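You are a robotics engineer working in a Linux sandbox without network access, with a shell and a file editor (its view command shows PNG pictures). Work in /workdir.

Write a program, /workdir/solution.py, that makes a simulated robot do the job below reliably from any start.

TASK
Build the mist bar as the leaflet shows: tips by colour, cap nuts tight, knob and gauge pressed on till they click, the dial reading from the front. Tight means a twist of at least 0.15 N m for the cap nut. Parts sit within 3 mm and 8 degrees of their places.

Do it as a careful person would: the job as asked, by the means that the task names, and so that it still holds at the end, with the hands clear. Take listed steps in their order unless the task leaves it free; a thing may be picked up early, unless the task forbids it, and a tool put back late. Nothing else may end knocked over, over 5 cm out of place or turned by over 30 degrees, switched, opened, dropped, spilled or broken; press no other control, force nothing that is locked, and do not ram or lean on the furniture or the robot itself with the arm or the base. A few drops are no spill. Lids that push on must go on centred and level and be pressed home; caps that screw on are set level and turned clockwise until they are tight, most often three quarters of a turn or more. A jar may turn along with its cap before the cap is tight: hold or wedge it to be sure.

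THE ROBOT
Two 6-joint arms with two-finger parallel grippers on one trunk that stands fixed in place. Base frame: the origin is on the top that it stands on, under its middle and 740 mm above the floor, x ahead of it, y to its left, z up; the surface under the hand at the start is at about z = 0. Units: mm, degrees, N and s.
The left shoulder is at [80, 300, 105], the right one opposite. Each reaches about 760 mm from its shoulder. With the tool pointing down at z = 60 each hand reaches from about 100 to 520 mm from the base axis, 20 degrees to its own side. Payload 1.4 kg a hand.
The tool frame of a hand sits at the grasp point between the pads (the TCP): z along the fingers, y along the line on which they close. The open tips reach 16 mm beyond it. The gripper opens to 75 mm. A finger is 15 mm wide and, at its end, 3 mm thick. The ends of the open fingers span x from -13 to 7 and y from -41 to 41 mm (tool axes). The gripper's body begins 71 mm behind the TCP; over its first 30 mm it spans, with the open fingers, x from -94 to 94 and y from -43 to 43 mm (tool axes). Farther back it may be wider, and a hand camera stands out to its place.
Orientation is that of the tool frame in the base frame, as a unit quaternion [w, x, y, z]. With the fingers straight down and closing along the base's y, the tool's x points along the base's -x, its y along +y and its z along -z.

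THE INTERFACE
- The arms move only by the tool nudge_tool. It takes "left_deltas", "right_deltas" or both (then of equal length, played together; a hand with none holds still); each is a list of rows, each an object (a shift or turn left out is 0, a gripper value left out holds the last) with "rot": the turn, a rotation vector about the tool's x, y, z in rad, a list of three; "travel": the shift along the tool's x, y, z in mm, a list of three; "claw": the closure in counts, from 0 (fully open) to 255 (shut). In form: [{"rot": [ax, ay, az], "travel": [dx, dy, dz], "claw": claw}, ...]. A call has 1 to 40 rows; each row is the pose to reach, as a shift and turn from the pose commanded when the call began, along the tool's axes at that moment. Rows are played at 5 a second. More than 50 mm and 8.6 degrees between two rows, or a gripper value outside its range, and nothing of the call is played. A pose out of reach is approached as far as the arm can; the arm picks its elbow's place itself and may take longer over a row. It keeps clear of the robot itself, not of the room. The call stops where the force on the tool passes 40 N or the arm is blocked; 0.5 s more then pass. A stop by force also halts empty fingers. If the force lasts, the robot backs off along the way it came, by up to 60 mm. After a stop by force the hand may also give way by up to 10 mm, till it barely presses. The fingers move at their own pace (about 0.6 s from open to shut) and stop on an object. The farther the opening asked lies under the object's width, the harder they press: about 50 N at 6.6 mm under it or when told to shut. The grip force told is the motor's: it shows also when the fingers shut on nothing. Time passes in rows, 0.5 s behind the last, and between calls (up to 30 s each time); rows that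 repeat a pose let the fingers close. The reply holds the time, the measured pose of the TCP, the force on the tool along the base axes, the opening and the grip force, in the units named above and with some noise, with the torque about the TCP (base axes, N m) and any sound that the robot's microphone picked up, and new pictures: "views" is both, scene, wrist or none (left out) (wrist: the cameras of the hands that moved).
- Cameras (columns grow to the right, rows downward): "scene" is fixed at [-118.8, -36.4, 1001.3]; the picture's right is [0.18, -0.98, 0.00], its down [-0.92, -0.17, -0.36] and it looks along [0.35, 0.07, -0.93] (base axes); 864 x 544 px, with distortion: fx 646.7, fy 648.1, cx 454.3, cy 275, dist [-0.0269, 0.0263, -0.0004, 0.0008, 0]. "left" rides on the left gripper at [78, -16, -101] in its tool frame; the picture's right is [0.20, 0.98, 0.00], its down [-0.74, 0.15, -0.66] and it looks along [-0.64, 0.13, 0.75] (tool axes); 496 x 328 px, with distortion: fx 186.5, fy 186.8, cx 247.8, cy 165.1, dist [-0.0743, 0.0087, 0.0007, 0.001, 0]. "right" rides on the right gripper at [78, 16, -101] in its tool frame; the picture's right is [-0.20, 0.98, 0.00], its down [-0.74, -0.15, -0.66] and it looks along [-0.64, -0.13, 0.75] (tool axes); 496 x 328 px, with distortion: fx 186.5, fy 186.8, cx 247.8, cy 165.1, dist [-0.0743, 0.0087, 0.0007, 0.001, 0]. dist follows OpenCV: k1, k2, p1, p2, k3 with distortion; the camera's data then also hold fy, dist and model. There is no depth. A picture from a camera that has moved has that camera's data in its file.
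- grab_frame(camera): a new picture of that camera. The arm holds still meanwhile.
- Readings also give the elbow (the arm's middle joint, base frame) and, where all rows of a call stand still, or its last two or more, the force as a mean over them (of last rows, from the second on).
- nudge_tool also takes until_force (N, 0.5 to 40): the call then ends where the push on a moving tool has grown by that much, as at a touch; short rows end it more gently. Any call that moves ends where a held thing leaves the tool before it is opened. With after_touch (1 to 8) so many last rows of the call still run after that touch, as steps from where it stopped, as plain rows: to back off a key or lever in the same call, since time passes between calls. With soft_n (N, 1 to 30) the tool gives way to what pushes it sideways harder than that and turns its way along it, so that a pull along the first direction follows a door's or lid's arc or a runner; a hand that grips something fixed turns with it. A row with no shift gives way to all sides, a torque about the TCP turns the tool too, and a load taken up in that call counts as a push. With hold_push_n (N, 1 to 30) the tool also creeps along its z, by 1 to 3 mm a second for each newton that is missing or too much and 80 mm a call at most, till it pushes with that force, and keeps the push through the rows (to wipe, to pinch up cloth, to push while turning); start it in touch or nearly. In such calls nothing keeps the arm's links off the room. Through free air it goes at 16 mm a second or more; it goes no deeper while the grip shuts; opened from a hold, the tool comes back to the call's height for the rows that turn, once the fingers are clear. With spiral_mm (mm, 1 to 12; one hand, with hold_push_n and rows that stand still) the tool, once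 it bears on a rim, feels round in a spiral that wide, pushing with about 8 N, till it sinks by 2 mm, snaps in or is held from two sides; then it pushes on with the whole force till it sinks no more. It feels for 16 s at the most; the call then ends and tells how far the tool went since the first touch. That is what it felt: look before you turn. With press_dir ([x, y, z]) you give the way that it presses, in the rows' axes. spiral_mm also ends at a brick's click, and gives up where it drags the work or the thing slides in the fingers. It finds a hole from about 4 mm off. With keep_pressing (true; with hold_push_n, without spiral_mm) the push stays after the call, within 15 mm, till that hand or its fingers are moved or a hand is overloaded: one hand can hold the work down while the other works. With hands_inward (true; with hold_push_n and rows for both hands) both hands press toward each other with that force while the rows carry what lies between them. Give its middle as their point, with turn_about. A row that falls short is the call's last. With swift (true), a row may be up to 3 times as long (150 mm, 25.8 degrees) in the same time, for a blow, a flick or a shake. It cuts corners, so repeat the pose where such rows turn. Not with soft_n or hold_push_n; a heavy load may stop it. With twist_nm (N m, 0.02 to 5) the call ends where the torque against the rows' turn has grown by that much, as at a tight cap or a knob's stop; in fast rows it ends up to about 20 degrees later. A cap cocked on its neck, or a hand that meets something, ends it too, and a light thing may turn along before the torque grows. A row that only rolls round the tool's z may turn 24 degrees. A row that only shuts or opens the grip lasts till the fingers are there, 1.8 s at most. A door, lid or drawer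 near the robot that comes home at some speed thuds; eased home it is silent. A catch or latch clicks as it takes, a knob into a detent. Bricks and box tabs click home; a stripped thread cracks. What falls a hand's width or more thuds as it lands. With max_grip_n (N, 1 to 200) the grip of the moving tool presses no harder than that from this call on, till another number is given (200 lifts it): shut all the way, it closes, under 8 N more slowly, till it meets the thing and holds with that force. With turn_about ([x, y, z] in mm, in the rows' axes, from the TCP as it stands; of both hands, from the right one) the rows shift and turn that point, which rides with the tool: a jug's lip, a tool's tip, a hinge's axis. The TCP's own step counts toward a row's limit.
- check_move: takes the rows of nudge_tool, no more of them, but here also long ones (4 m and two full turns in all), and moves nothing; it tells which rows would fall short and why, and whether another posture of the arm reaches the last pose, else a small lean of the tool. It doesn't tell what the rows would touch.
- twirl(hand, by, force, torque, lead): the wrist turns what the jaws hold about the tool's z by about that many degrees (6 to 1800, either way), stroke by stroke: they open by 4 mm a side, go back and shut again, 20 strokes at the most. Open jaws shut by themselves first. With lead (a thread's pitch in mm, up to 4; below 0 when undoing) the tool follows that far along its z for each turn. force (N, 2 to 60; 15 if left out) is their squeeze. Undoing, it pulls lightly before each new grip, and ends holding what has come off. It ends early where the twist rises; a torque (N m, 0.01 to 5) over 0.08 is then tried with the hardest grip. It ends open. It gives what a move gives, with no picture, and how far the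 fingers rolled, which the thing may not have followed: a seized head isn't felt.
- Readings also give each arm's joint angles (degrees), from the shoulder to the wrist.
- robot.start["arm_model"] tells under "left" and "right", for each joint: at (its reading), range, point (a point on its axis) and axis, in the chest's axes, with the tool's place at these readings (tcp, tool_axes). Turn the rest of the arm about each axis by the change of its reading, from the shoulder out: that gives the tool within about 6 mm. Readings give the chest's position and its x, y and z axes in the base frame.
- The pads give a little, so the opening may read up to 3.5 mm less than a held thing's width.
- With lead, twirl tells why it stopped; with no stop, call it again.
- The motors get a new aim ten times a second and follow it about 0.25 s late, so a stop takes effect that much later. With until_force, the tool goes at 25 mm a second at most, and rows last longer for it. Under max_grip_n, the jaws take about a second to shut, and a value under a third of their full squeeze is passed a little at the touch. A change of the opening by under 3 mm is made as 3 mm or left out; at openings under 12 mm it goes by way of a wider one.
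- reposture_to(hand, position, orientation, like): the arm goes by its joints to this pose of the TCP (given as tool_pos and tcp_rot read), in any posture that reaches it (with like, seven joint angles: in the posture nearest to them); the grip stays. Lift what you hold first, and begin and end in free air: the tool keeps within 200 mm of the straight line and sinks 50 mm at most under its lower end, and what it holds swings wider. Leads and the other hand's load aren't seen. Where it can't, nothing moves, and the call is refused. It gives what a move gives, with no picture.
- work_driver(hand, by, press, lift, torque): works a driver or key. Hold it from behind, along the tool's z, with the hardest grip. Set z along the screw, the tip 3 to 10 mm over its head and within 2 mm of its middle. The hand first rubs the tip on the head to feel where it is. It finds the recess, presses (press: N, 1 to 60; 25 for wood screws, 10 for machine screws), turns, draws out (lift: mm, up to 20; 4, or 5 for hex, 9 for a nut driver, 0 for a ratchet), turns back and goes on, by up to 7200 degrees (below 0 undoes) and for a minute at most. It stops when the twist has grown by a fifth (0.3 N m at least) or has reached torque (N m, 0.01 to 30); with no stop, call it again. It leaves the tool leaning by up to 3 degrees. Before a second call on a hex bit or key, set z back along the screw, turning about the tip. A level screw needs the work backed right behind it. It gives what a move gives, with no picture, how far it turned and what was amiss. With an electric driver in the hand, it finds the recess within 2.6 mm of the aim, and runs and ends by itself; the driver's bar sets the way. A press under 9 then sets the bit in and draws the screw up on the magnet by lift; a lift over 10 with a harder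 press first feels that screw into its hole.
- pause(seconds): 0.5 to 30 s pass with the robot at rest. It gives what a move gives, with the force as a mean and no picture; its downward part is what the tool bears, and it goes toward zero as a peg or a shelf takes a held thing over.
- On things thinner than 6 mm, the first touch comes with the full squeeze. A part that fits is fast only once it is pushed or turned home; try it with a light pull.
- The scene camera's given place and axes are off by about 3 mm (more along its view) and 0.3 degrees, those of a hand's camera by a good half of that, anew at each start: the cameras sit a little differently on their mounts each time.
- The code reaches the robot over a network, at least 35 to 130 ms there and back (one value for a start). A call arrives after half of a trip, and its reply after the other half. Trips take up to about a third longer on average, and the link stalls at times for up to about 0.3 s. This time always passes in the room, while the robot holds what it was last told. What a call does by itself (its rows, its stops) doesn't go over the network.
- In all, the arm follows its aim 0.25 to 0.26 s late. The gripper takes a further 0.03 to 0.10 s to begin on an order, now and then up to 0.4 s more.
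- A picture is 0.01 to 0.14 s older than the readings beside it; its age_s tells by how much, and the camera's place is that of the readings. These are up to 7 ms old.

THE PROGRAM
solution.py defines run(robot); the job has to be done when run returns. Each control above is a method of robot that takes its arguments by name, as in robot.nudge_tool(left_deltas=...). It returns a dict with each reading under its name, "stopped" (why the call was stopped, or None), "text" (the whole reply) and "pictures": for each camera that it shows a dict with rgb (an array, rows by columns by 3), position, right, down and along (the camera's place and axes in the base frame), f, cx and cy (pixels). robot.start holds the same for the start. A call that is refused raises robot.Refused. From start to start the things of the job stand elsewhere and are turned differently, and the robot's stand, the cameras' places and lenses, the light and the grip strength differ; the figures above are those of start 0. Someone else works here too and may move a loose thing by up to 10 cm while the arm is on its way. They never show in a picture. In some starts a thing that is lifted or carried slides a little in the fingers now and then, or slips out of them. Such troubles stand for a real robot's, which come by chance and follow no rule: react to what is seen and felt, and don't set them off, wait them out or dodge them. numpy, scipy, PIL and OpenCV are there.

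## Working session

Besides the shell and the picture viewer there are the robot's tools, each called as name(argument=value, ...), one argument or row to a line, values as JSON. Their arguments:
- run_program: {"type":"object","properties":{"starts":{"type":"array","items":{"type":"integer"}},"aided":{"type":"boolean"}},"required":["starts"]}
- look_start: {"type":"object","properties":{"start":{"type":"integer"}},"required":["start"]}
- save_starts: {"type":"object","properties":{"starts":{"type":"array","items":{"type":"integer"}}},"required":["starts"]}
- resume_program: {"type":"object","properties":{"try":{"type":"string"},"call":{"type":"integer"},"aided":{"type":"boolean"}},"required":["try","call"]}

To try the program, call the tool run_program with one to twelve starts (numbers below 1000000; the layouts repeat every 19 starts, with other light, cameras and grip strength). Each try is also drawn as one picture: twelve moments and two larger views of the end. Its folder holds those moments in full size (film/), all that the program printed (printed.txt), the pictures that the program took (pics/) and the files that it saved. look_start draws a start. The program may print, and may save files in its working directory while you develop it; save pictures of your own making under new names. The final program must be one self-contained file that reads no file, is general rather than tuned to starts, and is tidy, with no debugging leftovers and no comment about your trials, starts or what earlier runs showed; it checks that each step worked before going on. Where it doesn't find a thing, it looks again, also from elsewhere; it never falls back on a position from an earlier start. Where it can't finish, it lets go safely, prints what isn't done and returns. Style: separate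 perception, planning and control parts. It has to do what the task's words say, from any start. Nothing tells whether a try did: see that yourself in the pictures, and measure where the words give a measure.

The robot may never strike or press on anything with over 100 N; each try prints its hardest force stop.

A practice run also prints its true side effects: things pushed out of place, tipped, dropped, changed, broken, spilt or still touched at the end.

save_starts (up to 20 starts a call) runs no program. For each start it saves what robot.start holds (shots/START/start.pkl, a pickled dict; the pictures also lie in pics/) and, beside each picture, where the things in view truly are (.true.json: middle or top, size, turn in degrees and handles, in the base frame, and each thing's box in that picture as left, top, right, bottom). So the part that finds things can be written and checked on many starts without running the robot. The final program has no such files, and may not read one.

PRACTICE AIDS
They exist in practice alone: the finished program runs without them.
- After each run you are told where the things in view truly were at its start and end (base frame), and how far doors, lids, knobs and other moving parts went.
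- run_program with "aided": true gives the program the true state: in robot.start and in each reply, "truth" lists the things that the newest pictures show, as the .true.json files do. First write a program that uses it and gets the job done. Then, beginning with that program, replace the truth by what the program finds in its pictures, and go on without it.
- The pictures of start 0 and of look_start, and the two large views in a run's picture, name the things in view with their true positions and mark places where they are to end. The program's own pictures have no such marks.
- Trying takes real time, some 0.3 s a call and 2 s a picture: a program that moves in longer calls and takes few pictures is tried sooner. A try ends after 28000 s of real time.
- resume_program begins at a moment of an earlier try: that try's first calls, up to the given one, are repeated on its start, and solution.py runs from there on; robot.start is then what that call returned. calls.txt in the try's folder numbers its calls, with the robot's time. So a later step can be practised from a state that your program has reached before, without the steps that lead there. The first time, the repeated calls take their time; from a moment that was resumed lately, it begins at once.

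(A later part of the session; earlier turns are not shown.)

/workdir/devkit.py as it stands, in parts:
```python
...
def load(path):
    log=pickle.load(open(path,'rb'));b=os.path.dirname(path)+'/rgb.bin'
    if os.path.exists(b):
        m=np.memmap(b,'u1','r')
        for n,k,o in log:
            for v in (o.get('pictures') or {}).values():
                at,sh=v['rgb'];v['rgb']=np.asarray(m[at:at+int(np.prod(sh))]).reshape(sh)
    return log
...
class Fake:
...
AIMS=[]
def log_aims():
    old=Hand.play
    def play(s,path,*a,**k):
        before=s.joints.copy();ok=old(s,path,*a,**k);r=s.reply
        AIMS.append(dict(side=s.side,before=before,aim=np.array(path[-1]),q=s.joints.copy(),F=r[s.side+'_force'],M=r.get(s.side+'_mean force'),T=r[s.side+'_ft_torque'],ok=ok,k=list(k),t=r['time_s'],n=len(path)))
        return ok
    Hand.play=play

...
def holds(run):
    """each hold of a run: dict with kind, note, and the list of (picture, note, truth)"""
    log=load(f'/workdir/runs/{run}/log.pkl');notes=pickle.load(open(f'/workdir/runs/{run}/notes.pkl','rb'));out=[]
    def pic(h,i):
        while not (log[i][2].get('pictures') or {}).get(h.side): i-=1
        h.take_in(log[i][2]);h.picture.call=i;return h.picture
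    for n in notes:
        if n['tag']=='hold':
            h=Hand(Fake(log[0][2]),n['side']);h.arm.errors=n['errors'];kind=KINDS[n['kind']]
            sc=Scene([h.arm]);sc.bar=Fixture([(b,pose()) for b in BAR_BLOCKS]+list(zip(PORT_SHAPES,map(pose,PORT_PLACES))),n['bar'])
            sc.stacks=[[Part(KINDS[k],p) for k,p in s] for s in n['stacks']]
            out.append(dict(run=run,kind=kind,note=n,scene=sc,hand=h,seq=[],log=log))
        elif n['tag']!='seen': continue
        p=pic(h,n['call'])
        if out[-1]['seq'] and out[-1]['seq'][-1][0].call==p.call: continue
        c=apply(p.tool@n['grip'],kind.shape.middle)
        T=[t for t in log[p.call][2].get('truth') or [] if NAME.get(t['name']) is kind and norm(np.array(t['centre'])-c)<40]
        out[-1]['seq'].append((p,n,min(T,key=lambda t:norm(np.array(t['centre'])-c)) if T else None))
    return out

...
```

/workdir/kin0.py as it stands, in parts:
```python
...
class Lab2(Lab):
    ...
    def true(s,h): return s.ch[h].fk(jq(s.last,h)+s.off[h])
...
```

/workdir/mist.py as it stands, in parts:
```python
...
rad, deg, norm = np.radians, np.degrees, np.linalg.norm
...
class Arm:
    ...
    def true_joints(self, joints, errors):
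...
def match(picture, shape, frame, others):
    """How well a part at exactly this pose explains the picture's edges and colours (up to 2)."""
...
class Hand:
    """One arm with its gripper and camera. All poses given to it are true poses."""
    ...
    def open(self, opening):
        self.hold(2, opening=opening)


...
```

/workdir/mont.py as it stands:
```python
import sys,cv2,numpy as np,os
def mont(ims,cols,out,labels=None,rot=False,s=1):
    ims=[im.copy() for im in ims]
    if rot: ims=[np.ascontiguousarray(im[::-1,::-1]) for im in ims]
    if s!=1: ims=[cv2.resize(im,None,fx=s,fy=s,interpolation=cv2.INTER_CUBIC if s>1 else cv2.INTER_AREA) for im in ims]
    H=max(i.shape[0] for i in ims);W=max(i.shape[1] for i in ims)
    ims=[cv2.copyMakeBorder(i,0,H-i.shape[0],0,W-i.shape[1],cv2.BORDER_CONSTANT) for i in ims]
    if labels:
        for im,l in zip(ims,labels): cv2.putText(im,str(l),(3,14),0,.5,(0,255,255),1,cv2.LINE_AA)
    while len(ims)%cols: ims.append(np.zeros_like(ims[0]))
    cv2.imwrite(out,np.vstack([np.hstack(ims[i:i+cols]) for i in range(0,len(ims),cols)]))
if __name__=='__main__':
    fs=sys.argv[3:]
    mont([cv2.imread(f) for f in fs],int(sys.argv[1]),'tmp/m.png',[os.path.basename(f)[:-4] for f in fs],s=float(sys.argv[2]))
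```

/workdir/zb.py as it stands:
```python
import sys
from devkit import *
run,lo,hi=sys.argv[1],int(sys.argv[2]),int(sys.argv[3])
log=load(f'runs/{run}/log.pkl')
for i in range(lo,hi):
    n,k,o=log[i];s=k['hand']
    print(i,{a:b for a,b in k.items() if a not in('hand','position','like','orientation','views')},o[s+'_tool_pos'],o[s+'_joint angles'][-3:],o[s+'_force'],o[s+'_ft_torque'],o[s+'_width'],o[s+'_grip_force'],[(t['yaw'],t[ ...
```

```bash
cd /workdir; cat > zd.py <<'E'
import re,glob,sys,numpy as np
from collections import defaultdict
A=defaultdict(list)
for d in sorted(sum([glob.glob('runs/%s*'%a) for a in sys.argv[1:]],[])):
    m=None
    for l in open(d+'/log.txt',errors='ignore'):
        g=re.match(r'([a-z ]+) [0-4] (left|right) (-?\d+)/(-?\d+) \S+ cost \S+ \[ *(\S+) +(\S+) +(\S+) *\]',l)
        if g: m=g
        f=re.match(r'  floor (\S+) err (\S+)',l)
        if f: A[m[1].split()[-1],round(float(m[7].strip(']'))),int(m[4]) if abs(int(m[4]))<25 else 40*np.sign(int(m[4]))].append(float(f[2]))
for k,v in sorted(A.items()): print(k,len(v),'%.1f +- %.1f'%(np.mean(v),np.std(v)))
E
python zd.py 029 030 031 032; python - <<'E'
import json,glob
for f in sorted(glob.glob('/workdir/shots/0/*.true.json')+glob.glob('/workdir/shots/0/pics/*.true.json'))[:1]:
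    for t in json.load(open(f)) if isinstance(json.load(open(f)),list) else json.load(open(f)).get('things'):
        print({k:v for k,v in t.items() if k!='box'})
E
```

```text
('gauge', 19, np.int64(-40)) 5 3.7 +- 0.2
('gauge', 27, 24) 1 -4.0 +- 0.0
('knob', 9, -10) 2 0.6 +- 0.1
('knob', 9, 0) 17 -0.0 +- 1.4
('knob', 9, 10) 8 -0.2 +- 0.2
('knob', 9, np.int64(40)) 2 2.7 +- 0.7
('seal', 14, 0) 29 2.1 +- 0.7
('seal', 14, 10) 19 2.1 +- 0.8
('seal', 14, 20) 8 2.5 +- 0.6
('spool', 7, -24) 3 2.0 +- 0.7
('spool', 7, 0) 1 1.2 +- 0.0
('spool', 7, 12) 1 -1.4 +- 0.0
('spool', 7, np.int64(40)) 5 1.6 +- 1.2
('strainer', 8, np.int64(-40)) 1 4.0 +- 0.0
('tip', 7, 0) 1 1.7 +- 0.0
('tip', 7, 24) 1 2.2 +- 0.0
('tip', 7, np.int64(40)) 5 0.4 +- 1.2
('tip', 9, 0) 6 2.1 +- 1.8
('tip', 9, 10) 5 1.7 +- 1.7
('tip', 9, 20) 1 0.1 +- 0.0
('tip', 9, np.int64(40)) 1 1.0 +- 0.0
('tip', 13, 0) 18 1.2 +- 0.9
('tip', 13, 10) 16 1.4 +- 0.7
('tip', 13, 20) 4 1.4 +- 0.5
{'name': 'green strainer', 'centre': [447.0, 53.0, 18.0], 'size': [17.0, 17.0, 36.0], 'yaw': 67.0, 'tilt': 0, 'foot_top_z': [0.0, 36.0]}
{'name': 'black seal', 'centre': [138.0, 180.0, 14.0], 'size': [17.0, 17.0, 4.0], 'yaw': -104.0, 'tilt': 0, 'foot_top_z': [12.0, 16.0]}
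{'name': 'red spray tip', 'centre': [247.0, -274.0, 13.0], 'size': [17.0, 17.0, 18.0], 'yaw': -104.0, 'tilt': 0, 'foot_top_z': [4.0, 22.0]}
{'name': 'green strainer', 'centre': [157.0, 232.0, 8.0], 'size': [17.0, 17.0, 36.0], 'yaw': 3.0, 'tilt': 83, 'foot_top_z': [-5.0, 21.0]}
{'name': 'black seal', 'centre': [124.0, 127.0, 14.0], 'size': [17.0, 17.0, 4.0], 'yaw': -104.0, 'tilt': 0, 'foot_top_z': [12.0, 16.0]}
{'name': 'yellow spray tip', 'centre': [274.0, -187.0, 13.0], 'size': [17.0, 17.0, 18.0], 'yaw': 83.0, 'tilt': 0, 'foot_top_z': [4.0, 22.0]}
{'name': 'green strainer', 'centre': [334.0, 148.0, 18.0], 'size': [17.0, 17.0, 36.0], 'yaw': -13.0, 'tilt': 0, 'foot_top_z': [0.0, 36.0]}
{'name': 'black seal', 'centre': [110.0, 74.0, 14.0], 'size': [17.0, 17.0, 4.0], 'yaw': -104.0, 'tilt': 0, 'foot_top_z': [12.0, 16.0]}
{'name': 'blue spray tip', 'centre': [260.0, -221.0, 13.0], 'size': [17.0, 17.0, 18.0], 'yaw': -104.0, 'tilt': 0, 'foot_top_z': [4.0, 22.0]}
{'name': 'brass valve spool', 'centre': [188.0, -139.0, 19.0], 'size': [14.0, 14.0, 38.0], 'yaw': 89.0, 'tilt': 0, 'foot_top_z': [0.0, 38.0]}
{'name': 'cap nut', 'centre': [277.0, 121.0, 13.0], 'size': [32.0, 32.0, 25.0], 'yaw': -172.0, 'tilt': 0, 'foot_top_z': [0.0, 25.0]}
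{'name': 'cap nut', 'centre': [277.0, 33.0, 13.0], 'size': [32.0, 32.0, 25.0], 'yaw': -97.0, 'tilt': 0, 'foot_top_z': [0.0, 25.0]}
{'name': 'cap nut', 'centre': [252.0, -33.0, 13.0], 'size': [32.0, 32.0, 25.0], 'yaw': 89.0, 'tilt': 0, 'foot_top_z': [0.0, 25.0]}
{'name': 'orange valve knob', 'centre': [387.0, 363.0, 9.0], 'size': [34.0, 34.0, 18.0], 'yaw': 127.0, 'tilt': 0, 'foot_top_z': [0.0, 18.0]}
{'name': 'pressure gauge', 'centre': [309.0, -274.0, 23.0], 'size': [40.0, 40.0, 38.0], 'yaw': -104.0, 'tilt': 0, 'foot_top_z': [4.0, 42.0]}
{'name': 'tip board', 'centre': [291.0, -229.0, 7.0], 'size': [170.0, 100.0, 14.0], 'yaw': -104.0, 'tilt': 0, 'foot_top_z': [0.0, 14.0]}
```

```bash
cd /workdir; python zb.py 032_start20 204 219 | cut -c1-230; python zb.py 032_start26 260 270 | cut -c1-230; cat y4.py; python y4.py 032_start20:204-218 032_start26:260-269
```

```text
204 {} [234.2, 176.1, 100.6] [85.4, 98.3, 23.7] [0.3, 1.0, 0.5] [0.0, 0.04, -0.01] 31.3 0.1 []
205 {} [234.6, 183.0, 49.6] [66.8, 98.5, 23.9] [0.9, 1.9, 0.2] [-0.02, 0.06, 0.01] 31.3 0.1 []
206 {} [234.8, 186.0, 24.3] [60.7, 98.7, 23.9] [-0.4, -3.3, 0.5] [-0.04, 0.04, 0.06] 31.3 0.1 []
207 {} [235.9, 185.5, 23.6] [61.0, 98.5, 24.0] [-3.1, -10.9, 0.6] [0.08, -0.06, 0.03] 31.3 0.1 []
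208 {} [234.7, 184.9, 24.9] [63.2, 98.7, 23.9] [-0.7, 1.3, -0.2] [-0.02, -0.01, 0.02] 31.3 0.0 []
209 {} [233.6, 183.1, 27.5] [61.7, 98.7, 24.0] [1.5, 1.6, -0.5] [0.02, 0.03, 0.02] 31.3 0.0 []
210 {} [233.5, 183.2, 28.5] [61.9, 98.9, 24.4] [-1.1, -1.7, -1.1] [0.01, 0.0, -0.01] 31.3 0.1 []
211 {} [233.9, 183.7, 28.7] [61.7, 98.8, 24.4] [0.9, 1.6, 0.2] [-0.01, -0.01, -0.02] 31.3 0.2 []
212 {} [233.8, 184.1, 28.9] [61.7, 98.8, 24.4] [0.5, 1.3, -0.7] [0.01, -0.03, -0.01] 31.3 0.0 []
213 {} [234.3, 184.4, 33.5] [61.8, 98.6, 24.4] [1.2, 2.2, 2.3] [-0.11, -0.02, -0.01] 31.3 0.0 []
214 {'max_grip_n': 14} [234.7, 184.5, 35.6] [62.1, 98.7, 24.3] [3.0, 6.0, 1.6] [0.06, 0.0, -0.07] 13.7 1.9 []
215 {} [234.9, 184.4, 36.0] [61.7, 98.6, 24.5] [-0.7, -1.0, 0.3] [0.0, -0.01, -0.01] 0.0 16.7 []
216 {} [235.1, 184.2, 36.2] [61.6, 98.7, 24.5] [0.7, 2.5, 2.1] [-0.04, -0.01, -0.07] 0.0 16.8 []
217 {} [235.0, 184.2, 36.1] [61.6, 98.7, 24.5] [-0.2, 2.7, 0.9] [-0.03, 0.0, 0.02] 0.0 16.6 []
218 {} [234.8, 182.0, 56.5] [66.5, 98.6, 24.4] [-0.5, -1.6, -0.6] [0.02, 0.03, -0.01] 0.0 16.5 []
260 {} [233.2, 184.1, 105.8] [82.6, 82.0, -20.2] [0.1, 0.3, 0.1] [0.0, 0.03, 0.01] 30.8 0.1 []
261 {} [232.2, 186.6, 48.6] [63.7, 82.0, -20.0] [1.4, 1.8, -0.5] [-0.01, 0.01, -0.04] 30.8 0.1 []
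262 {} [233.9, 188.5, 25.8] [57.9, 82.0, -20.0] [0.6, 2.7, 3.6] [-0.11, 0.05, -0.06] 30.8 0.0 []
263 {} [233.5, 188.2, 24.0] [57.9, 82.0, -20.0] [-1.0, 0.4, 4.3] [-0.02, 0.03, 0.01] 30.8 0.1 []
264 {} [233.4, 187.3, 30.1] [59.3, 82.0, -20.0] [-1.8, -6.3, -1.8] [0.07, -0.03, 0.0] 30.8 0.0 []
265 {} [232.7, 186.0, 31.9] [59.8, 82.6, -19.9] [5.3, 9.8, 1.1] [-0.01, 0.04, 0.09] 30.8 0.0 []
266 {'max_grip_n': 14} [233.3, 185.3, 36.9] [60.4, 82.5, -19.9] [2.9, 8.8, 4.0] [-0.12, 0.0, -0.09] 0.0 27.4 []
267 {} [233.2, 185.3, 38.2] [60.4, 82.5, -19.8] [2.7, 9.1, 1.7] [-0.14, 0.01, 0.04] 0.0 27.0 []
268 {} [232.5, 185.5, 37.9] [60.4, 82.5, -19.9] [0.1, -0.9, -1.0] [0.0, -0.03, 0.01] 0.0 26.8 []
269 {} [232.4, 184.3, 62.9] [66.1, 82.5, -19.9] [-1.6, -3.0, -1.0] [0.05, -0.02, -0.01] 0.0 27.3 []
import sys
from devkit import *
ims=[]
for a in sys.argv[1:]:
    run,rng=a.split(':');lo,hi=map(int,rng.split('-'));seen=set()
    for p,part,sc,t,n in cases(run,'track closed slip held'):
        if lo<=p.call<=hi and p.call not in seen:
            seen.add(p.call)
            im=np.ascontiguousarray(draw(p,part.solids() if len(seen)%2==0 or 1 else [],4,part.middle,34));cv2.putText(im,'%s %d %s'%(run[-2:],p.call,n['tag']),(3,18),0,.6,(0,255,255),1,cv2.LINE_AA);ims.append(im)
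mont(ims,6,'tmp/m.png',s=1)
```

View /workdir/tmp/m.png

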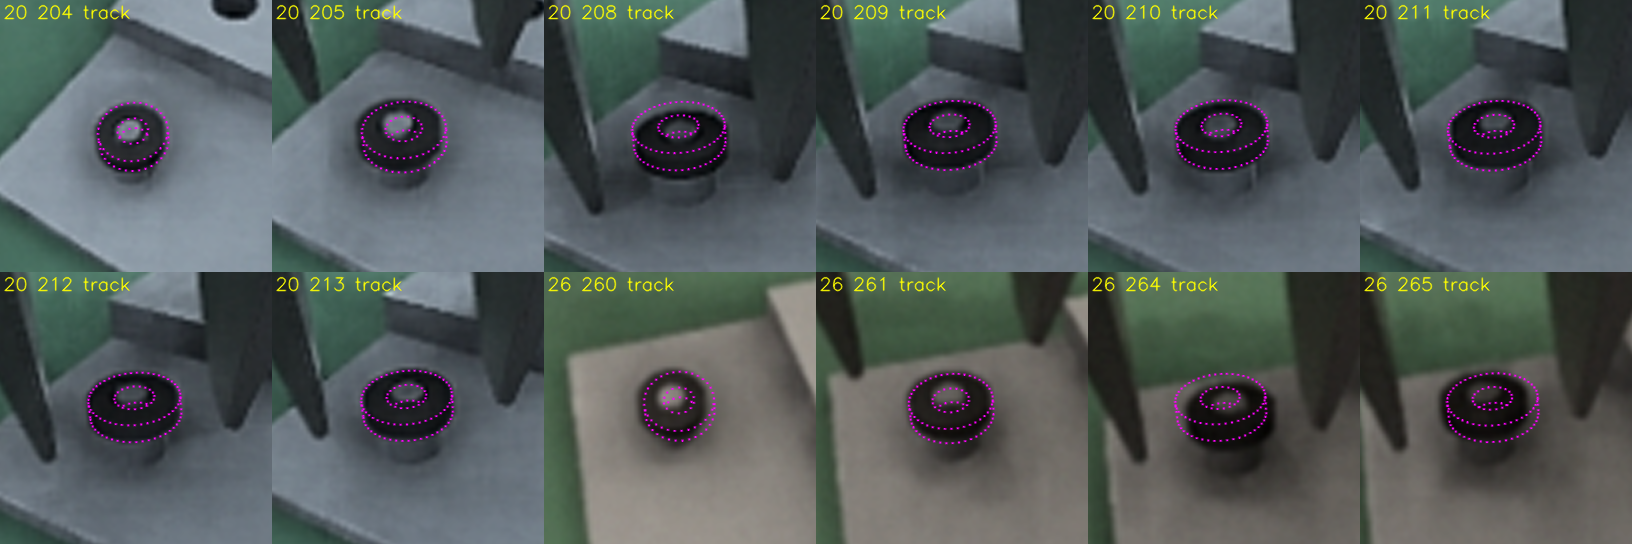

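```bash
cd /workdir; sed -n 264,268p runs/032_start26/calls.txt | cut -c1-300; cat > ze.py <<'E'
import sys,glob
from devkit import *
R=[]
for d in sorted(glob.glob('runs/032*')+glob.glob('runs/029*')):
    log=pickle.load(open(d+'/log.pkl','rb'))
    for i in range(2,len(log)-1):
        n,k,o=log[i]
        if k.get('max_grip_n') in (14,25,30) and log[i-1][1]['hand']==k['hand']:
            s=k['hand'];a=np.array(log[i-1][2][s+'_tool_pos']);j=i
            while log[j][2][s+'_grip_force']<.4*k['max_grip_n']: j+=1
            b=np.array(log[j][2][s+'_tool_pos']);base=np.array([60,300 if s=='left' else -300])
            dq=np.array(log[j][2][s+'_joint angles'])-log[i-1][2][s+'_joint angles']
            R.append((norm(a[:2]-base),b[2]-a[2],norm((b-a)[:2]),*dq[[0,1,3,4,5,6]],k['max_grip_n']))
            if abs(b[2]-a[2])>1.9: print(d[5:],i,s,np.round(R[-1],1))
R=np.array(R)
for lo in range(100,600,50):
    m=(R[:,0]>=lo)&(R[:,0]<lo+50)
    if m.any(): print(lo,m.sum(),'dz %.2f +- %.2f'%(R[m,1].mean(),R[m,1].std()),'dxy %.2f'%R[m,2].mean(),R[m,3:9].mean(0),R[m,3:9].std(0))
E
python ze.py; python - <<'E'
import pickle
log=pickle.load(open('/workdir/runs/032_start26/log.pkl','rb'))
print(log[266][2]['text'][:1500])
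for i in range(260,270): print(log[i][2]['right_joint angles'],log[i][2]['time_s'])
E
```

```text
264 477.9 s nudge_tool
265 478.7 s nudge_tool
266 480.6 s nudge_tool
267 481.4 s nudge_tool
268 482.1 s nudge_tool
029_start11 64 left [241.8  29.4   1.    0.1  -1.6  -5.2   7.2   0.1   0.1  25. ]
029_start11 127 left [211.   29.5   0.8   0.1  -2.1  -5.    7.4   0.   -0.2  14. ]
029_start11 161 left [276.9  29.7   0.7   0.   -1.9  -4.8   6.9   0.2   0.3  14. ]
029_start11 189 left [237.8  29.2   1.1   0.2  -2.3  -4.5   6.9   0.2   0.   14. ]
029_start16 162 left [142.9  29.1   0.6   0.   -2.2  -5.5   7.7   0.1   0.1  14. ]
029_start16 195 left [116.   29.1   0.5   0.1  -1.   -6.4   7.3   0.    0.2  14. ]
029_start4 31 left [339.   28.3   0.6   0.   -1.4  -4.8   6.6   0.1   0.1  25. ]
029_start4 93 right [320.7  28.2   1.9   0.   -1.1  -4.7   6.5  -0.1   0.   25. ]
029_start4 125 right [417.8  27.2   0.9   0.   -0.7  -5.2   6.3   0.    0.   14. ]
029_start4 157 right [468.5  30.6   0.4   0.   -0.1  -6.8   6.5   0.    0.   14. ]
029_start4 190 right [516.5  30.1   0.3   0.    0.   -6.8   6.4   0.1  -0.1  14. ]
029_start4 251 right [173.6  29.3   0.8   0.1  -2.   -5.7   7.9   0.   -0.1  25. ]
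029_start4 279 right [196.5  29.3   0.2   0.1  -2.1  -5.    7.4   0.1   0.2  25. ]
029_start6 170 left [191.8  29.4   0.    0.1  -2.3  -5.1   7.4   0.1   0.   14. ]
029_start6 200 left [115.3  29.    0.7   0.   -1.1  -6.1   7.5   0.   -0.2  14. ]
029_start7 33 left [319.8  27.9   0.6   0.   -1.6  -4.6   6.3   0.2   0.   25. ]
029_start7 67 right [407.3  28.2   0.1   0.   -0.8  -5.2   6.2   0.   -0.1  25. ]
029_start7 148 right [299.4  29.2   0.4  -0.1  -1.4  -4.9   6.7   0.    0.   25. ]
029_start7 242 right [302.7  28.1   0.8  -0.1  -1.4  -4.6   6.2   0.    0.   25. ]
029_start7 274 right [414.5  29.5   0.6   0.1  -0.3  -6.2   7.1   0.    0.   14. ]
029_start7 307 right [465.   26.2   2.2   0.1   0.   -5.8   6.2   0.    0.   14. ]
029_start7 340 right [514.6  31.8   0.7  -0.1   0.7  -8.6   7.8   0.1  -0.1  14. ]
029_start7 383 right [515.2  31.4   0.7  -0.1   0.4  -7.8   7.3  -0.1   0.   14. ]
029_start7 415 right [269.   28.7   0.2   0.   -1.9  -4.9   7.1  -0.1   0.   25. ]
029_start7 444 right [218.2  30.    0.2  -0.1  -2.3  -5.3   7.7  -0.1  -0.1  25. ]
029_start7 472 right [295.5  28.9   0.8  -0.1  -1.6  -4.7   6.4  -0.1   0.   25. ]
029_start8 31 right [347.4  28.8   0.7  -0.1  -1.1  -5.    6.3   0.   -0.2  25. ]
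029_start8 63 left [335.7  28.1   1.9   0.   -1.1  -4.7   6.2   0.    0.   25. ]
029_start8 90 left [418.4  27.7   0.9   0.   -1.7  -4.5   6.7  -0.1  -0.1  25. ]
029_start8 127 right [368.   27.8   1.6   0.   -1.2  -4.5   5.9  -0.1  -0.1  14. ]
029_start8 159 right [421.3  28.8   0.8  -0.1  -0.2  -6.3   6.4   0.   -0.1  14. ]
029_start8 195 right [472.5  30.1   1.2  -0.1  -0.1  -6.7   6.4  -0.1  -0.1  14. ]
029_start8 224 right [209.9  29.1   0.5  -0.1  -2.1  -4.9   7.3  -0.1   0.   25. ]
029_start8 284 right [176.2  29.3   0.8   0.   -2.3  -5.1   7.6   0.   -0.1  25. ]
032_start19 556 right [483.6  -2.1   1.   -0.2   0.3   0.1   0.   -0.2  -0.1  30. ]
032_start20 214 right [514.8   2.5   0.6  -0.1  -0.5   0.1  -0.1   0.    0.1  14. ]
032_start26 266 right [515.8   5.    0.9  -0.1  -0.4  -0.4   0.6  -0.1   0.   14. ]
100 28 dz 3.09 +- 9.00 dxy 0.43 [-0.05 -0.13 -0.66  0.81 -0.03 -0.01] [0.17 0.5  1.86 2.32 0.1  0.16]
150 22 dz 5.27 +- 11.34 dxy 0.40 [-0.04 -0.39 -0.95  1.36  0.    0.  ] [0.15 0.85 2.02 2.93 0.09 0.13]
200 24 dz 6.07 +- 11.99 dxy 0.47 [ 0.02 -0.43 -1.03  1.53  0.02  0.01] [0.12 0.86 2.03 2.96 0.11 0.11]
250 33 dz 3.55 +- 9.50 dxy 0.64 [-0.02 -0.23 -0.57  0.84 -0.02  0.02] [0.11 0.56 1.58 2.21 0.1  0.13]
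300 29 dz 5.82 +- 11.45 dxy 0.73 [-0.   -0.27 -0.99  1.33 -0.    0.01] [0.13 0.53 1.91 2.56 0.1  0.12]
350 23 dz 1.15 +- 5.70 dxy 0.88 [-0.07 -0.06 -0.23  0.28 -0.04 -0.  ] [0.1  0.26 0.92 1.2  0.08 0.08]
400 21 dz 6.60 +- 12.14 dxy 0.78 [ 0.02 -0.19 -1.24  1.52  0.01 -0.  ] [0.13 0.42 2.4  2.81 0.09 0.06]
450 15 dz 5.49 +- 11.79 dxy 0.94 [-0.02 -0.01 -1.2   1.23  0.01 -0.03] [0.11 0.16 2.64 2.57 0.11 0.09]
500 7 dz 14.50 +- 14.47 dxy 0.79 [-0.03  0.01 -3.33  3.19  0.   -0.01] [0.09 0.4  3.85 3.47 0.08 0.06]
time_s: 480.6
left_tool_pos: [230.3, 353.9, 140.9]
left_tcp_rot: [-0.026, -0.176, 0.984, -0.029]
left_force: [-0.6, 0.2, 0.2]
left_mean force: [0.41, -0.45, -0.22]
left_ft_torque: [0.01, -0.02, 0.03]
left_width: 25.2
left_grip_force: 0.0
left_joint angles: [-20.1, -7.6, 0.0, 108.8, 82.3, 87.2, 0.1]
left_elbow: [45.8, 295.0, 367.2]
right_tool_pos: [233.3, 185.3, 36.9]
right_tcp_rot: [-0.116, 0.701, -0.692, -0.125]
right_force: [2.9, 8.8, 4.0]
right_mean force: [-0.67, -2.34, 0.42]
right_ft_torque: [-0.12, 0.0, -0.09]
right_width: 0.0
right_grip_force: 27.4
right_joint angles: [69.6, 51.8, 0.0, 49.6, 60.4, 82.5, -19.9]
right_elbow: [139.1, -86.9, 268.1]
right joints allow a turn about the tool's z of: [140.0, -100.0]
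chest position: [0.0, -0.1, 105.1]
chest axes: [[1.0, 0.0, 0.0], [0.0, 1.0, 0.0], [0.0, 0.0, 1.0]]
[69.4, 59.4, 0.0, 19.1, 82.6, 82.0, -20.2] 471.2
[69.6, 52.5, 0.0, 45.7, 63.7, 82.0, -20.0] 473.0
[69.5, 52.3, 0.0, 51.3, 57.9, 82.0, -20.0] 474.9
[69.6, 52.4, 0.0, 51.3, 57.9, 82.0, -20.0] 476.2
[69.5, 52.4, 0.0, 50.2, 59.3, 82.0, -20.0] 477.9
[69.7, 52.2, 0.0, 50.0, 59.8, 82.6, -19.9] 478.7
[69.6, 51.8, 0.0, 49.6, 60.4, 82.5, -19.9] 480.6
[69.6, 51.6, 0.0, 49.7, 60.4, 82.5, -19.8] 481.4
[69.7, 51.6, 0.0, 49.7, 60.4, 82.5, -19.9] 482.1
[69.7, 51.8, 0.0, 43.7, 66.1, 82.5, -19.9] 483.7
```

```bash
cd /workdir; cat > zf.py <<'E'
# replay a run with the code it ran with, keeping the aims
import sys
import devkit
from devkit import *
run=sys.argv[1]
class RR(Replay):
    def __getattr__(s,name):
        def f(**k):
            s.i+=1;assert s.log[s.i][0]==name,(s.i,name,s.log[s.i][0]);return s.log[s.i][2]
        return f
r=RR(f'runs/{run}/log.pkl')
for f in 'trace local truth shot snap yt calls yaw_of heard keep case'.split(): setattr(mist,f,lambda *a,**k:'')
log_aims()
try: mist.run(r)
except BaseException as e: print('ended',r.i,repr(e)[:100])
pickle.dump(AIMS,open(f'tmp/aims_{run}.pkl','wb'));print(run,len(AIMS))
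E
export OMP_NUM_THREADS=1; (for k in 19 20 ; do python zf.py 032_start$k; done > tmp/a.txt 2>&1 &); for k in 26 22; do python zf.py 032_start$k; done; sleep 20; cat tmp/a.txt
```

```text
ended 116 AssertionError((116, 'reposture_to', 'nudge_tool'))
032_start26 106
032_start22 689
032_start19 699
```

```bash
cd /workdir; export OMP_NUM_THREADS=1; cat tmp/a.txt; (for k in 21 23 ; do python zf.py 032_start$k; done > tmp/a.txt 2>&1 &); for k in 24 25; do python zf.py 032_start$k; done; sleep 20; cat tmp/a.txt; cat > zg.py <<'E'
import sys
from devkit import *
for run in sys.argv[1:]:
    A=pickle.load(open(f'tmp/aims_032_start{run}.pkl','rb'));log=pickle.load(open(f'runs/032_start{run}/log.pkl','rb'));st=load(f'runs/032_start{run}/log.pkl')[0][2]
    for side in('left','right'):
        arm=Hand(Fake(st),side).arm;B=[a for a in A if a['side']==side and 'look' in a['k'] and 'twist_nm' not in a['k']]
        q=np.array([a['q'] for a in B]);way=q-[a['before'] for a in B];lag=np.array([a['aim'] for a in B])-q
        e=np.zeros(17);tq=(arm.true_joints(q,e)-q)/np.maximum(arm.GIVE,1e-9);out=[]
        for j in(1,2,3):
            m=abs(way[:,j])>rad(1);Xm=np.c_[np.sign(way[m,j]),tq[m,j]/arm.STIFFNESS[j]*57.3];y=deg(lag[m,j]);w=np.ones(len(y))
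            for _ in range(6): c=np.linalg.lstsq(Xm*w[:,None],y*w,rcond=None)[0];res=y-Xm@c;w=1/np.sqrt(1+(res/.15)**2)
            out.append('j%d n%d fr %.2f k %.3f (tq %.1f..%.1f) sd %.2f'%(j+1,m.sum(),c[0],c[1],tq[m,j].min(),tq[m,j].max(),1.48*np.median(abs(res))))
        print(run,side,*out,sep=' | ')
E
python zg.py 19 20 21 22 23 24 25 26
```

```text
032_start19 699
Trying again, as the cap nut does not drop onto its thread.
Trying again, as the spool jams.
Trying again, as the right hand was stopped in row 5 (right hand): the held thing left the tool; the commanded pose is now the measured one.
Trying again, as the right hand does not reach far enough.
032_start24 999
032_start25 698
Trying again, asTrying again, as the fingers did not close on the seal.
Trying again, as the seal can't be set down the way it is held.
Trying again, as the right hand was stopped in row 5 (right hand): the held thing left the tool; the commanded pose is now the measured one.
Trying again, as the gauge can't be set down the way it is held.
Trying again, as the gauge can't be set down the way it is held.
Trying again, as the gauge can't be set down the way it is held.
032_start20 971
19 | left | j2 n36 fr 0.33 k -0.010 (tq 1.8..12.9) sd 0.19 | j3 n66 fr 0.22 k -0.015 (tq 3.6..6.9) sd 0.21 | j4 n62 fr 0.27 k 0.008 (tq -0.8..1.4) sd 0.21
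19 | right | j2 n29 fr 0.33 k -0.005 (tq 1.5..13.2) sd 0.27 | j3 n42 fr 0.19 k 0.011 (tq 5.7..6.6) sd 0.30 | j4 n40 fr 0.27 k -0.019 (tq 0.1..0.9) sd 0.19
20 | left | j2 n91 fr 0.35 k -0.029 (tq 2.5..14.0) sd 0.21 | j3 n109 fr 0.22 k -0.018 (tq 4.5..6.5) sd 0.36 | j4 n99 fr 0.25 k -0.001 (tq -0.5..1.4) sd 0.40
20 | right | j2 n116 fr 0.30 k -0.005 (tq 2.5..13.9) sd 0.18 | j3 n152 fr 0.18 k -0.011 (tq 2.4..6.9) sd 0.26 | j4 n144 fr 0.22 k -0.012 (tq -0.8..1.3) sd 0.25
21 | left | j2 n48 fr 0.32 k -0.030 (tq 1.0..10.3) sd 0.23 | j3 n75 fr 0.22 k 0.021 (tq 5.5..6.3) sd 0.28 | j4 n75 fr 0.30 k -0.021 (tq 0.0..0.6) sd 0.24
21 | right | j2 n33 fr 0.32 k -0.008 (tq 0.9..10.5) sd 0.21 | j3 n43 fr 0.18 k -0.011 (tq 5.5..6.5) sd 0.30 | j4 n38 fr 0.24 k 0.038 (tq -0.0..0.8) sd 0.26
22 | left | j2 n11 fr 0.42 k -0.019 (tq 4.5..13.1) sd 0.17 | j3 n13 fr 0.10 k 0.009 (tq 5.7..6.2) sd 0.24 | j4 n9 fr 0.20 k -0.021 (tq 0.0..0.5) sd 0.38
22 | right | j2 n40 fr 0.31 k -0.014 (tq 2.9..12.7) sd 0.15 | j3 n89 fr 0.17 k -0.004 (tq 5.4..6.1) sd 0.24 | j4 n89 fr 0.30 k 0.020 (tq 0.1..0.5) sd 0.17
23 | left | j2 n25 fr 0.37 k -0.022 (tq 3.0..12.1) sd 0.15 | j3 n34 fr 0.15 k -0.026 (tq 5.2..6.2) sd 0.22 | j4 n31 fr 0.24 k 0.030 (tq -0.1..0.6) sd 0.23
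23 | right | j2 n45 fr 0.36 k -0.002 (tq 1.2..13.1) sd 0.17 | j3 n78 fr 0.17 k -0.018 (tq 4.3..6.7) sd 0.28 | j4 n75 fr 0.26 k -0.010 (tq -0.7..1.2) sd 0.27
24 | left | j2 n94 fr 0.27 k -0.016 (tq 2.2..14.1) sd 0.29 | j3 n123 fr 0.10 k -0.004 (tq 5.0..7.0) sd 0.36 | j4 n114 fr 0.19 k 0.018 (tq -0.1..1.6) sd 0.35
24 | right | j2 n108 fr 0.22 k 0.015 (tq 1.6..13.9) sd 0.29 | j3 n140 fr 0.25 k -0.033 (tq 3.4..7.0) sd 0.29 | j4 n129 fr 0.30 k 0.037 (tq -1.1..1.3) sd 0.22
25 | left | j2 n42 fr 0.42 k -0.014 (tq 1.1..12.1) sd 0.16 | j3 n74 fr 0.23 k -0.018 (tq 4.9..6.4) sd 0.22 | j4 n73 fr 0.32 k 0.027 (tq 0.2..1.3) sd 0.18
25 | right | j2 n23 fr 0.29 k -0.002 (tq 1.0..13.2) sd 0.26 | j3 n32 fr 0.14 k -0.017 (tq 5.4..6.4) sd 0.22 | j4 n30 fr 0.17 k 0.007 (tq 0.1..0.8) sd 0.21
26 | left | j2 n13 fr 0.30 k -0.011 (tq 3.4..12.1) sd 0.10 | j3 n14 fr 0.23 k 0.000 (tq 5.6..6.1) sd 0.22 | j4 n11 fr 0.23 k 0.031 (tq -0.1..0.4) sd 0.16
26 | right | j2 n11 fr 0.20 k -0.005 (tq 3.1..11.2) sd 0.06 | j3 n16 fr 0.14 k -0.044 (tq 5.7..6.1) sd 0.31 | j4 n14 fr 0.40 k 0.178 (tq 0.0..0.5) sd 0.21
```

```bash
cd /workdir; cat > zh.py <<'E'
import sys
from devkit import *
run=sys.argv[1];lo,hi=map(int,sys.argv[2:4])
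A=pickle.load(open(f'tmp/aims_{run}.pkl','rb'));log=pickle.load(open(f'runs/{run}/log.pkl','rb'))
T={o['time_s']:i for i,(n,k,o) in enumerate(log)}
for a in A:
    if lo<=T[a['t']]<=hi: print(T[a['t']],a['n'],'way',deg(a['q']-a['before']),'lag',deg(a['aim']-a['q']),a['F'],a['M'],a['k'])
E
python zh.py 032_start20 200 219;echo; python zh.py 032_start20 168 182
```

```text
200 5 way [-0.07 -0.   -4.77  5.18 -0.12 -0.01] lag [ 0.03 -0.38 -0.48  0.4   0.01 -0.02] [-0.4, 0.5, -1.1] None ['look']
201 2 way [ 0.09 -0.11 -2.59  2.61  0.01  0.04] lag [-0.06  0.3  -0.91  0.89  0.   -0.07] [-1.6, -0.5, -1.8] None []
202 10 way [ 34.59  29.56 -52.07  13.03   7.64  18.74] lag [ 0.27 -0.36  1.32 -0.76  0.36  0.26] [-1.4, -3.6, -0.3] None ['opening']
204 1 way [0.11 0.3  0.43 0.06 0.   0.08] lag [ 0.07 -0.5   0.27 -0.29  0.11  0.  ] [0.3, 1.0, 0.5] [0.61, 1.6, -0.31] ['look']
205 6 way [  0.23  -6.57  24.73 -18.36   0.09   0.1 ] lag [ 0.11  0.31 -1.05  0.3   0.32  0.16] [0.9, 1.9, 0.2] None ['look']
206 6 way [ 0.13  0.07  5.67 -5.93  0.16  0.08] lag [ 0.04  0.64 -0.37  0.04  0.38  0.19] [-0.4, -3.3, 0.5] None []
207 4 way [-0.15  0.2  -0.24  0.19 -0.01  0.13] lag [ 0.15  1.17  0.24 -0.19  0.01 -0.13] [-3.1, -10.9, 0.6] None []
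208 4 way [ 0.13  1.06 -2.35  2.12  0.05 -0.19] lag [ 0.09 -0.14  0.06 -0.05  0.13 -0.04] [-0.7, 1.3, -0.2] None ['look']
209 3 way [ 0.06 -1.7   2.61 -1.47  0.04  0.01] lag [ 0.11 -0.38 -0.33  0.06  0.16  0.31] [1.5, 1.6, -0.5] None ['look']
210 2 way [ 0.04 -0.03 -0.17  0.2   0.2   0.46] lag [ 0.07  0.2  -0.93  0.43 -0.04  0.06] [-1.1, -1.7, -1.1] None ['look']
211 1 way [-0.06 -0.08  0.13 -0.24 -0.12 -0.01] lag [ 0.06 -0.34 -0.13 -0.02 -0.16  0.01] [0.9, 1.6, 0.2] None ['look']
212 1 way [ 0.03  0.11 -0.24  0.12  0.02  0.02] lag [-0.03 -0.73  0.24 -0.12 -0.24 -0.02] [0.5, 1.3, -0.7] None ['look']
213 1 way [-0.09 -0.51 -0.06  0.11 -0.13  0.05] lag [ 0.09 -0.47  0.06 -0.11 -0.17 -0.05] [1.2, 2.2, 2.3] None ['look']
214 3 way [ 0.01 -0.11 -0.26  0.22  0.12 -0.08] lag [-0.01  0.11  0.26 -0.22 -0.12  0.08] [3.0, 6.0, 1.6] [-2.79, -9.12, -1.7] ['opening', 'max_grip_n']
215 2 way [-0.08 -0.31  0.49 -0.36 -0.14  0.14] lag [ 0.07  0.41 -0.23  0.15  0.02 -0.06] [-0.7, -1.0, 0.3] [0.04, 0.61, 0.52] []
216 1 way [-0.03 -0.3   0.53 -0.39 -0.   -0.04] lag [ 0.03  0.3  -0.53  0.39  0.    0.04] [0.7, 2.5, 2.1] None []
217 1 way [ 0.01 -0.01  0.05 -0.03  0.    0.01] lag [-0.01  0.01 -0.05  0.03 -0.   -0.01] [-0.2, 2.7, 0.9] None []
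218 5 way [-0.05  0.29 -5.21  5.17  0.01 -0.06] lag [ 0.04  0.75 -1.93  1.24 -0.02  0.05] [-0.5, -1.6, -0.6] None ['look']
219 5 way [  0.13   7.06 -23.66  16.2   -0.     0.02] lag [ -0.09   4.61 -10.21   5.22  -0.01   0.03] [1.4, 5.2, -1.0] None []

168 6 way [-0.08  0.91  4.2  -4.98  0.15  0.27] lag [-0.16  0.14  0.77 -0.6  -0.05 -0.13] [-0.1, 1.1, 1.8] None []
169 4 way [-0.01  0.43 -0.69  0.59 -0.17 -0.09] lag [ 0.01  1.    0.69 -0.59  0.17  0.09] [-4.4, -10.2, 1.0] None []
170 5 way [-0.11 -0.08 -0.64  0.96  0.09 -0.27] lag [-0.04 -0.98  0.3  -0.19  0.08 -0.04] [-0.6, 0.2, -0.7] None ['look']
171 2 way [ 0.16 -1.15  1.74 -1.24 -0.04  0.06] lag [-0.   -0.3  -0.29  0.35 -0.14  0.13] [1.3, 3.2, 0.5] None ['look']
172 1 way [-0.03 -0.03  0.02  0.21 -0.25 -0.01] lag [ 0.03 -0.59 -0.02  0.32 -0.22  0.01] [0.9, 1.2, -0.4] None ['look']
173 1 way [ 0.09  0.02 -0.28  0.2   0.02  0.03] lag [-0.09 -0.92  0.28 -0.2  -0.37 -0.03] [-2.1, -5.1, -2.5] None ['look']
174 1 way [-0.02 -0.03 -0.21  0.14  0.01 -0.04] lag [ 0.02 -0.86  0.21 -0.14 -0.52  0.04] [-0.2, -0.1, -1.3] None ['look']
175 3 way [ 0.12 -0.26  0.38 -0.31  0.1   0.13] lag [-0.12  0.26 -0.38  0.31 -0.1  -0.13] [4.6, 9.6, 0.6] [0.25, 0.58, 0.69] ['opening', 'max_grip_n']
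176 2 way [-0.05  0.26 -0.25  0.16 -0.01 -0.  ] lag [-0.07  0.01 -0.12  0.15 -0.09 -0.13] [-0.1, 0.8, 0.4] [-1.32, -3.18, -0.09] []
177 1 way [-0.01 -0.03  0.03 -0.02 -0.03 -0.03] lag [-0.06  0.04 -0.15  0.18 -0.07 -0.11] [0.1, -0.6, 0.3] [0.06, -0.29, -0.41] ['look']
178 6 way [-0.02  0.3  -7.14  6.92  0.   -0.08] lag [-0.05  0.31 -0.78  0.57 -0.07 -0.03] [-1.5, -3.5, -1.4] None ['look']
179 4 way [  0.     2.98 -15.58  11.8   -0.07   0.02] lag [-0.05  0.6  -1.41  0.74  0.   -0.05] [1.2, 3.2, 2.1] None []
180 9 way [-31.17 -23.96  40.91 -16.81  -2.38 -15.86] lag [-0.15  0.16 -0.87  0.45 -0.35 -0.15] [6.3, 4.0, 1.3] None ['opening']
182 1 way [ 0.01 -0.12  0.16 -0.15 -0.03  0.02] lag [-0.08 -0.12  0.15 -0.32 -0.07  0.02] [-0.7, 0.1, -0.2] [-0.89, -0.42, -0.11] ['look']
```

```bash
cd /workdir; cat > zi.py <<'E'
import sys
from devkit import *
run,lo,hi,name=sys.argv[1],int(sys.argv[2]),int(sys.argv[3]),sys.argv[4]
log=load(f'runs/{run}/log.pkl')
for i in range(lo,hi):
    n,k,o=log[i];s=k['hand']
    print(i,o['time_s'],{a:b for a,b in k.items() if a not in('hand','position','like','orientation','views')},o[s+'_tool_pos'],o[s+'_force'],o[s+'_width'],o[s+'_grip_force'],o['text'].partition('heard:')[2].split('\n')[0],[(t['centre'],t['tilt']) for t in o.get('truth') or [] if name in t['name'] and norm((np.array(t['centre'])-o[s+'_tool_pos'])[:2])<150])
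E
python zi.py 032_start20 794 801 gauge; python zi.py 032_start24 879 886 gauge; python zi.py 029_start11 791 798 gauge; python zi.py 029_start4 477 484 nut;python zi.py 029_start7 338 344 seal
```

```text
794 1428.2 {} [380.1, -379.8, 42.2] [-0.9, -0.1, -0.3] 54.6 0.0  [([380.0, -383.0, 23.0], 0)]
795 1429.5 {'max_grip_n': 45} [380.2, -379.9, 42.4] [-3.7, 0.6, 0.1] 39.3 42.7  [([380.0, -382.0, 23.0], 0)]
796 1430.3 {} [380.3, -380.1, 42.4] [0.2, -0.1, -0.1] 39.3 42.9  [([380.0, -382.0, 23.0], 0)]
797 1432.2 {} [379.5, -380.2, 70.1] [-0.6, -0.6, -2.3] 39.3 42.6  [([380.0, -382.0, 50.0], 0)]
798 1435.6 {} [378.9, -380.0, 129.7] [-0.4, 0.6, 0.2] 0.0 1.9  [([374.0, -453.0, 25.0], 158)]
799 1436.4 {} [379.0, -380.0, 129.7] [0.6, 0.6, 0.2] 0.0 1.6  [([374.0, -453.0, 25.0], 158)]
800 1437.2 {} [379.0, -380.0, 129.7] [-0.7, -0.4, 0.2] 0.0 1.6  [([374.0, -453.0, 25.0], 158)]
879 1637.2 {} [248.6, -330.1, 43.0] [-2.4, -1.0, 0.5] 53.9 0.1  [([250.0, -329.0, 23.0], 0)]
880 1638.5 {'max_grip_n': 45} [248.9, -330.7, 42.6] [0.6, 0.2, 0.6] 39.1 43.4  [([250.0, -329.0, 23.0], 0)]
881 1639.4 {} [248.9, -330.6, 42.6] [2.0, 0.0, 0.0] 39.1 43.5  [([250.0, -329.0, 23.0], 0)]
882 1641.3 {} [248.9, -330.6, 71.7] [-1.6, -0.1, -2.8] 39.1 43.6  [([251.0, -330.0, 52.0], 0)]
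883 1643.7 {} [248.9, -330.2, 127.6] [-1.3, 0.6, -1.0] 13.0 0.2  [([170.0, -350.0, 24.0], 162)]
884 1644.5 {} [248.8, -331.0, 127.4] [-1.1, -0.5, 0.3] 0.0 31.1  [([171.0, -349.0, 23.0], 166)]
885 1645.3 {} [248.8, -331.1, 127.4] [0.5, 0.5, 0.5] 0.0 31.2  [([171.0, -349.0, 23.0], 166)]
791 1369.5 {} [142.6, 91.5, 39.5] [-0.6, 0.1, -0.4] 54.2 0.0  [([139.0, 94.0, 23.0], 0)]
792 1370.5 {'max_grip_n': 45} [141.9, 91.5, 39.4] [0.0, -0.4, 0.9] 39.5 40.9  [([140.0, 94.0, 23.0], 1)]
793 1372.4 {} [141.9, 91.2, 68.2] [0.5, -0.7, -2.2] 39.5 40.1  [([140.0, 93.0, 52.0], 1)]
794 1374.4 {} [142.0, 91.4, 120.4] [0.7, -0.4, -2.6] 39.5 40.6  [([140.0, 93.0, 104.0], 1)]
795 1376.7 {} [300.5, 79.7, 122.8] [1.6, -0.3, 0.5] 0.0 42.5  [([274.0, 79.0, 20.0], 90)]
796 1377.5 {} [300.3, 79.8, 122.7] [0.2, 0.4, 0.2] 0.0 42.2  [([274.0, 79.0, 20.0], 90)]
797 1378.2 {} [300.0, 79.4, 122.7] [1.8, -1.1, 1.1] 0.0 42.2  [([274.0, 79.0, 20.0], 90)]
477 800.9 {} [375.7, -61.5, 69.7] [1.1, 0.8, 0.4] 30.4 44.4  [([377.0, -60.0, 51.0], 0), ([271.0, -58.0, 13.0], 0), ([377.0, 0.0, 51.0], 0)]
478 802.0 {} [375.8, -61.1, 69.5] [1.2, 0.0, 0.7] 40.3 0.1  [([377.0, -60.0, 51.0], 0), ([271.0, -58.0, 13.0], 0), ([377.0, 0.0, 51.0], 0)]
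479 806.6 {} [375.4, -64.6, 70.1] [-0.2, -0.9, -1.1] 40.3 0.2  [([377.0, -60.0, 51.0], 0), ([271.0, -58.0, 13.0], 0), ([377.0, 0.0, 51.0], 0)]
480 807.5 {'max_grip_n': 45} [375.9, -66.1, 69.1] [-4.6, -4.0, 0.1] 30.7 44.9  [([377.0, -60.0, 51.0], 0), ([271.0, -58.0, 13.0], 0), ([377.0, 0.0, 51.0], 0)]
481 811.5 {'twist_nm': 0.25} [401.3, -52.5, 71.9] [0.4, -0.6, -0.8] 0.0 37.7  [([377.0, -60.0, 51.0], 0), ([271.0, -58.0, 13.0], 0), ([377.0, 0.0, 51.0], 0)]
482 812.3 {} [399.0, -53.9, 71.6] [-0.3, 0.1, -0.8] 0.0 37.6  [([377.0, -60.0, 51.0], 0), ([271.0, -58.0, 13.0], 0), ([377.0, 0.0, 51.0], 0)]
483 813.0 {} [397.0, -56.0, 71.0] [-5.9, -3.2, -1.9] 0.0 37.6  [([377.0, -60.0, 51.0], 0), ([271.0, -58.0, 13.0], 0), ([377.0, 0.0, 51.0], 0)]
338 662.2 {} [228.8, 186.3, 34.7] [1.5, 2.3, 0.9] 31.2 0.1  [([232.0, 195.0, 14.0], 0)]
339 663.2 {} [229.0, 186.1, 32.3] [-2.8, -10.3, -1.3] 31.2 0.1  [([232.0, 195.0, 14.0], 0)]
340 664.2 {'max_grip_n': 14} [229.4, 186.6, 33.3] [-2.0, -10.2, -1.8] 18.8 0.2  [([232.0, 195.0, 14.0], 4)]
341 666.1 {} [229.4, 185.5, 64.1] [-1.2, -2.9, -1.1] 0.0 15.6  [([232.0, 196.0, 14.0], 0)]
342 666.9 {} [228.8, 184.9, 61.6] [1.5, 3.1, 0.5] 0.0 15.5  [([232.0, 196.0, 14.0], 0)]
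343 667.6 {} [228.5, 184.6, 60.2] [-1.4, -3.5, -1.3] 0.0 15.0  [([232.0, 196.0, 14.0], 0)]
```

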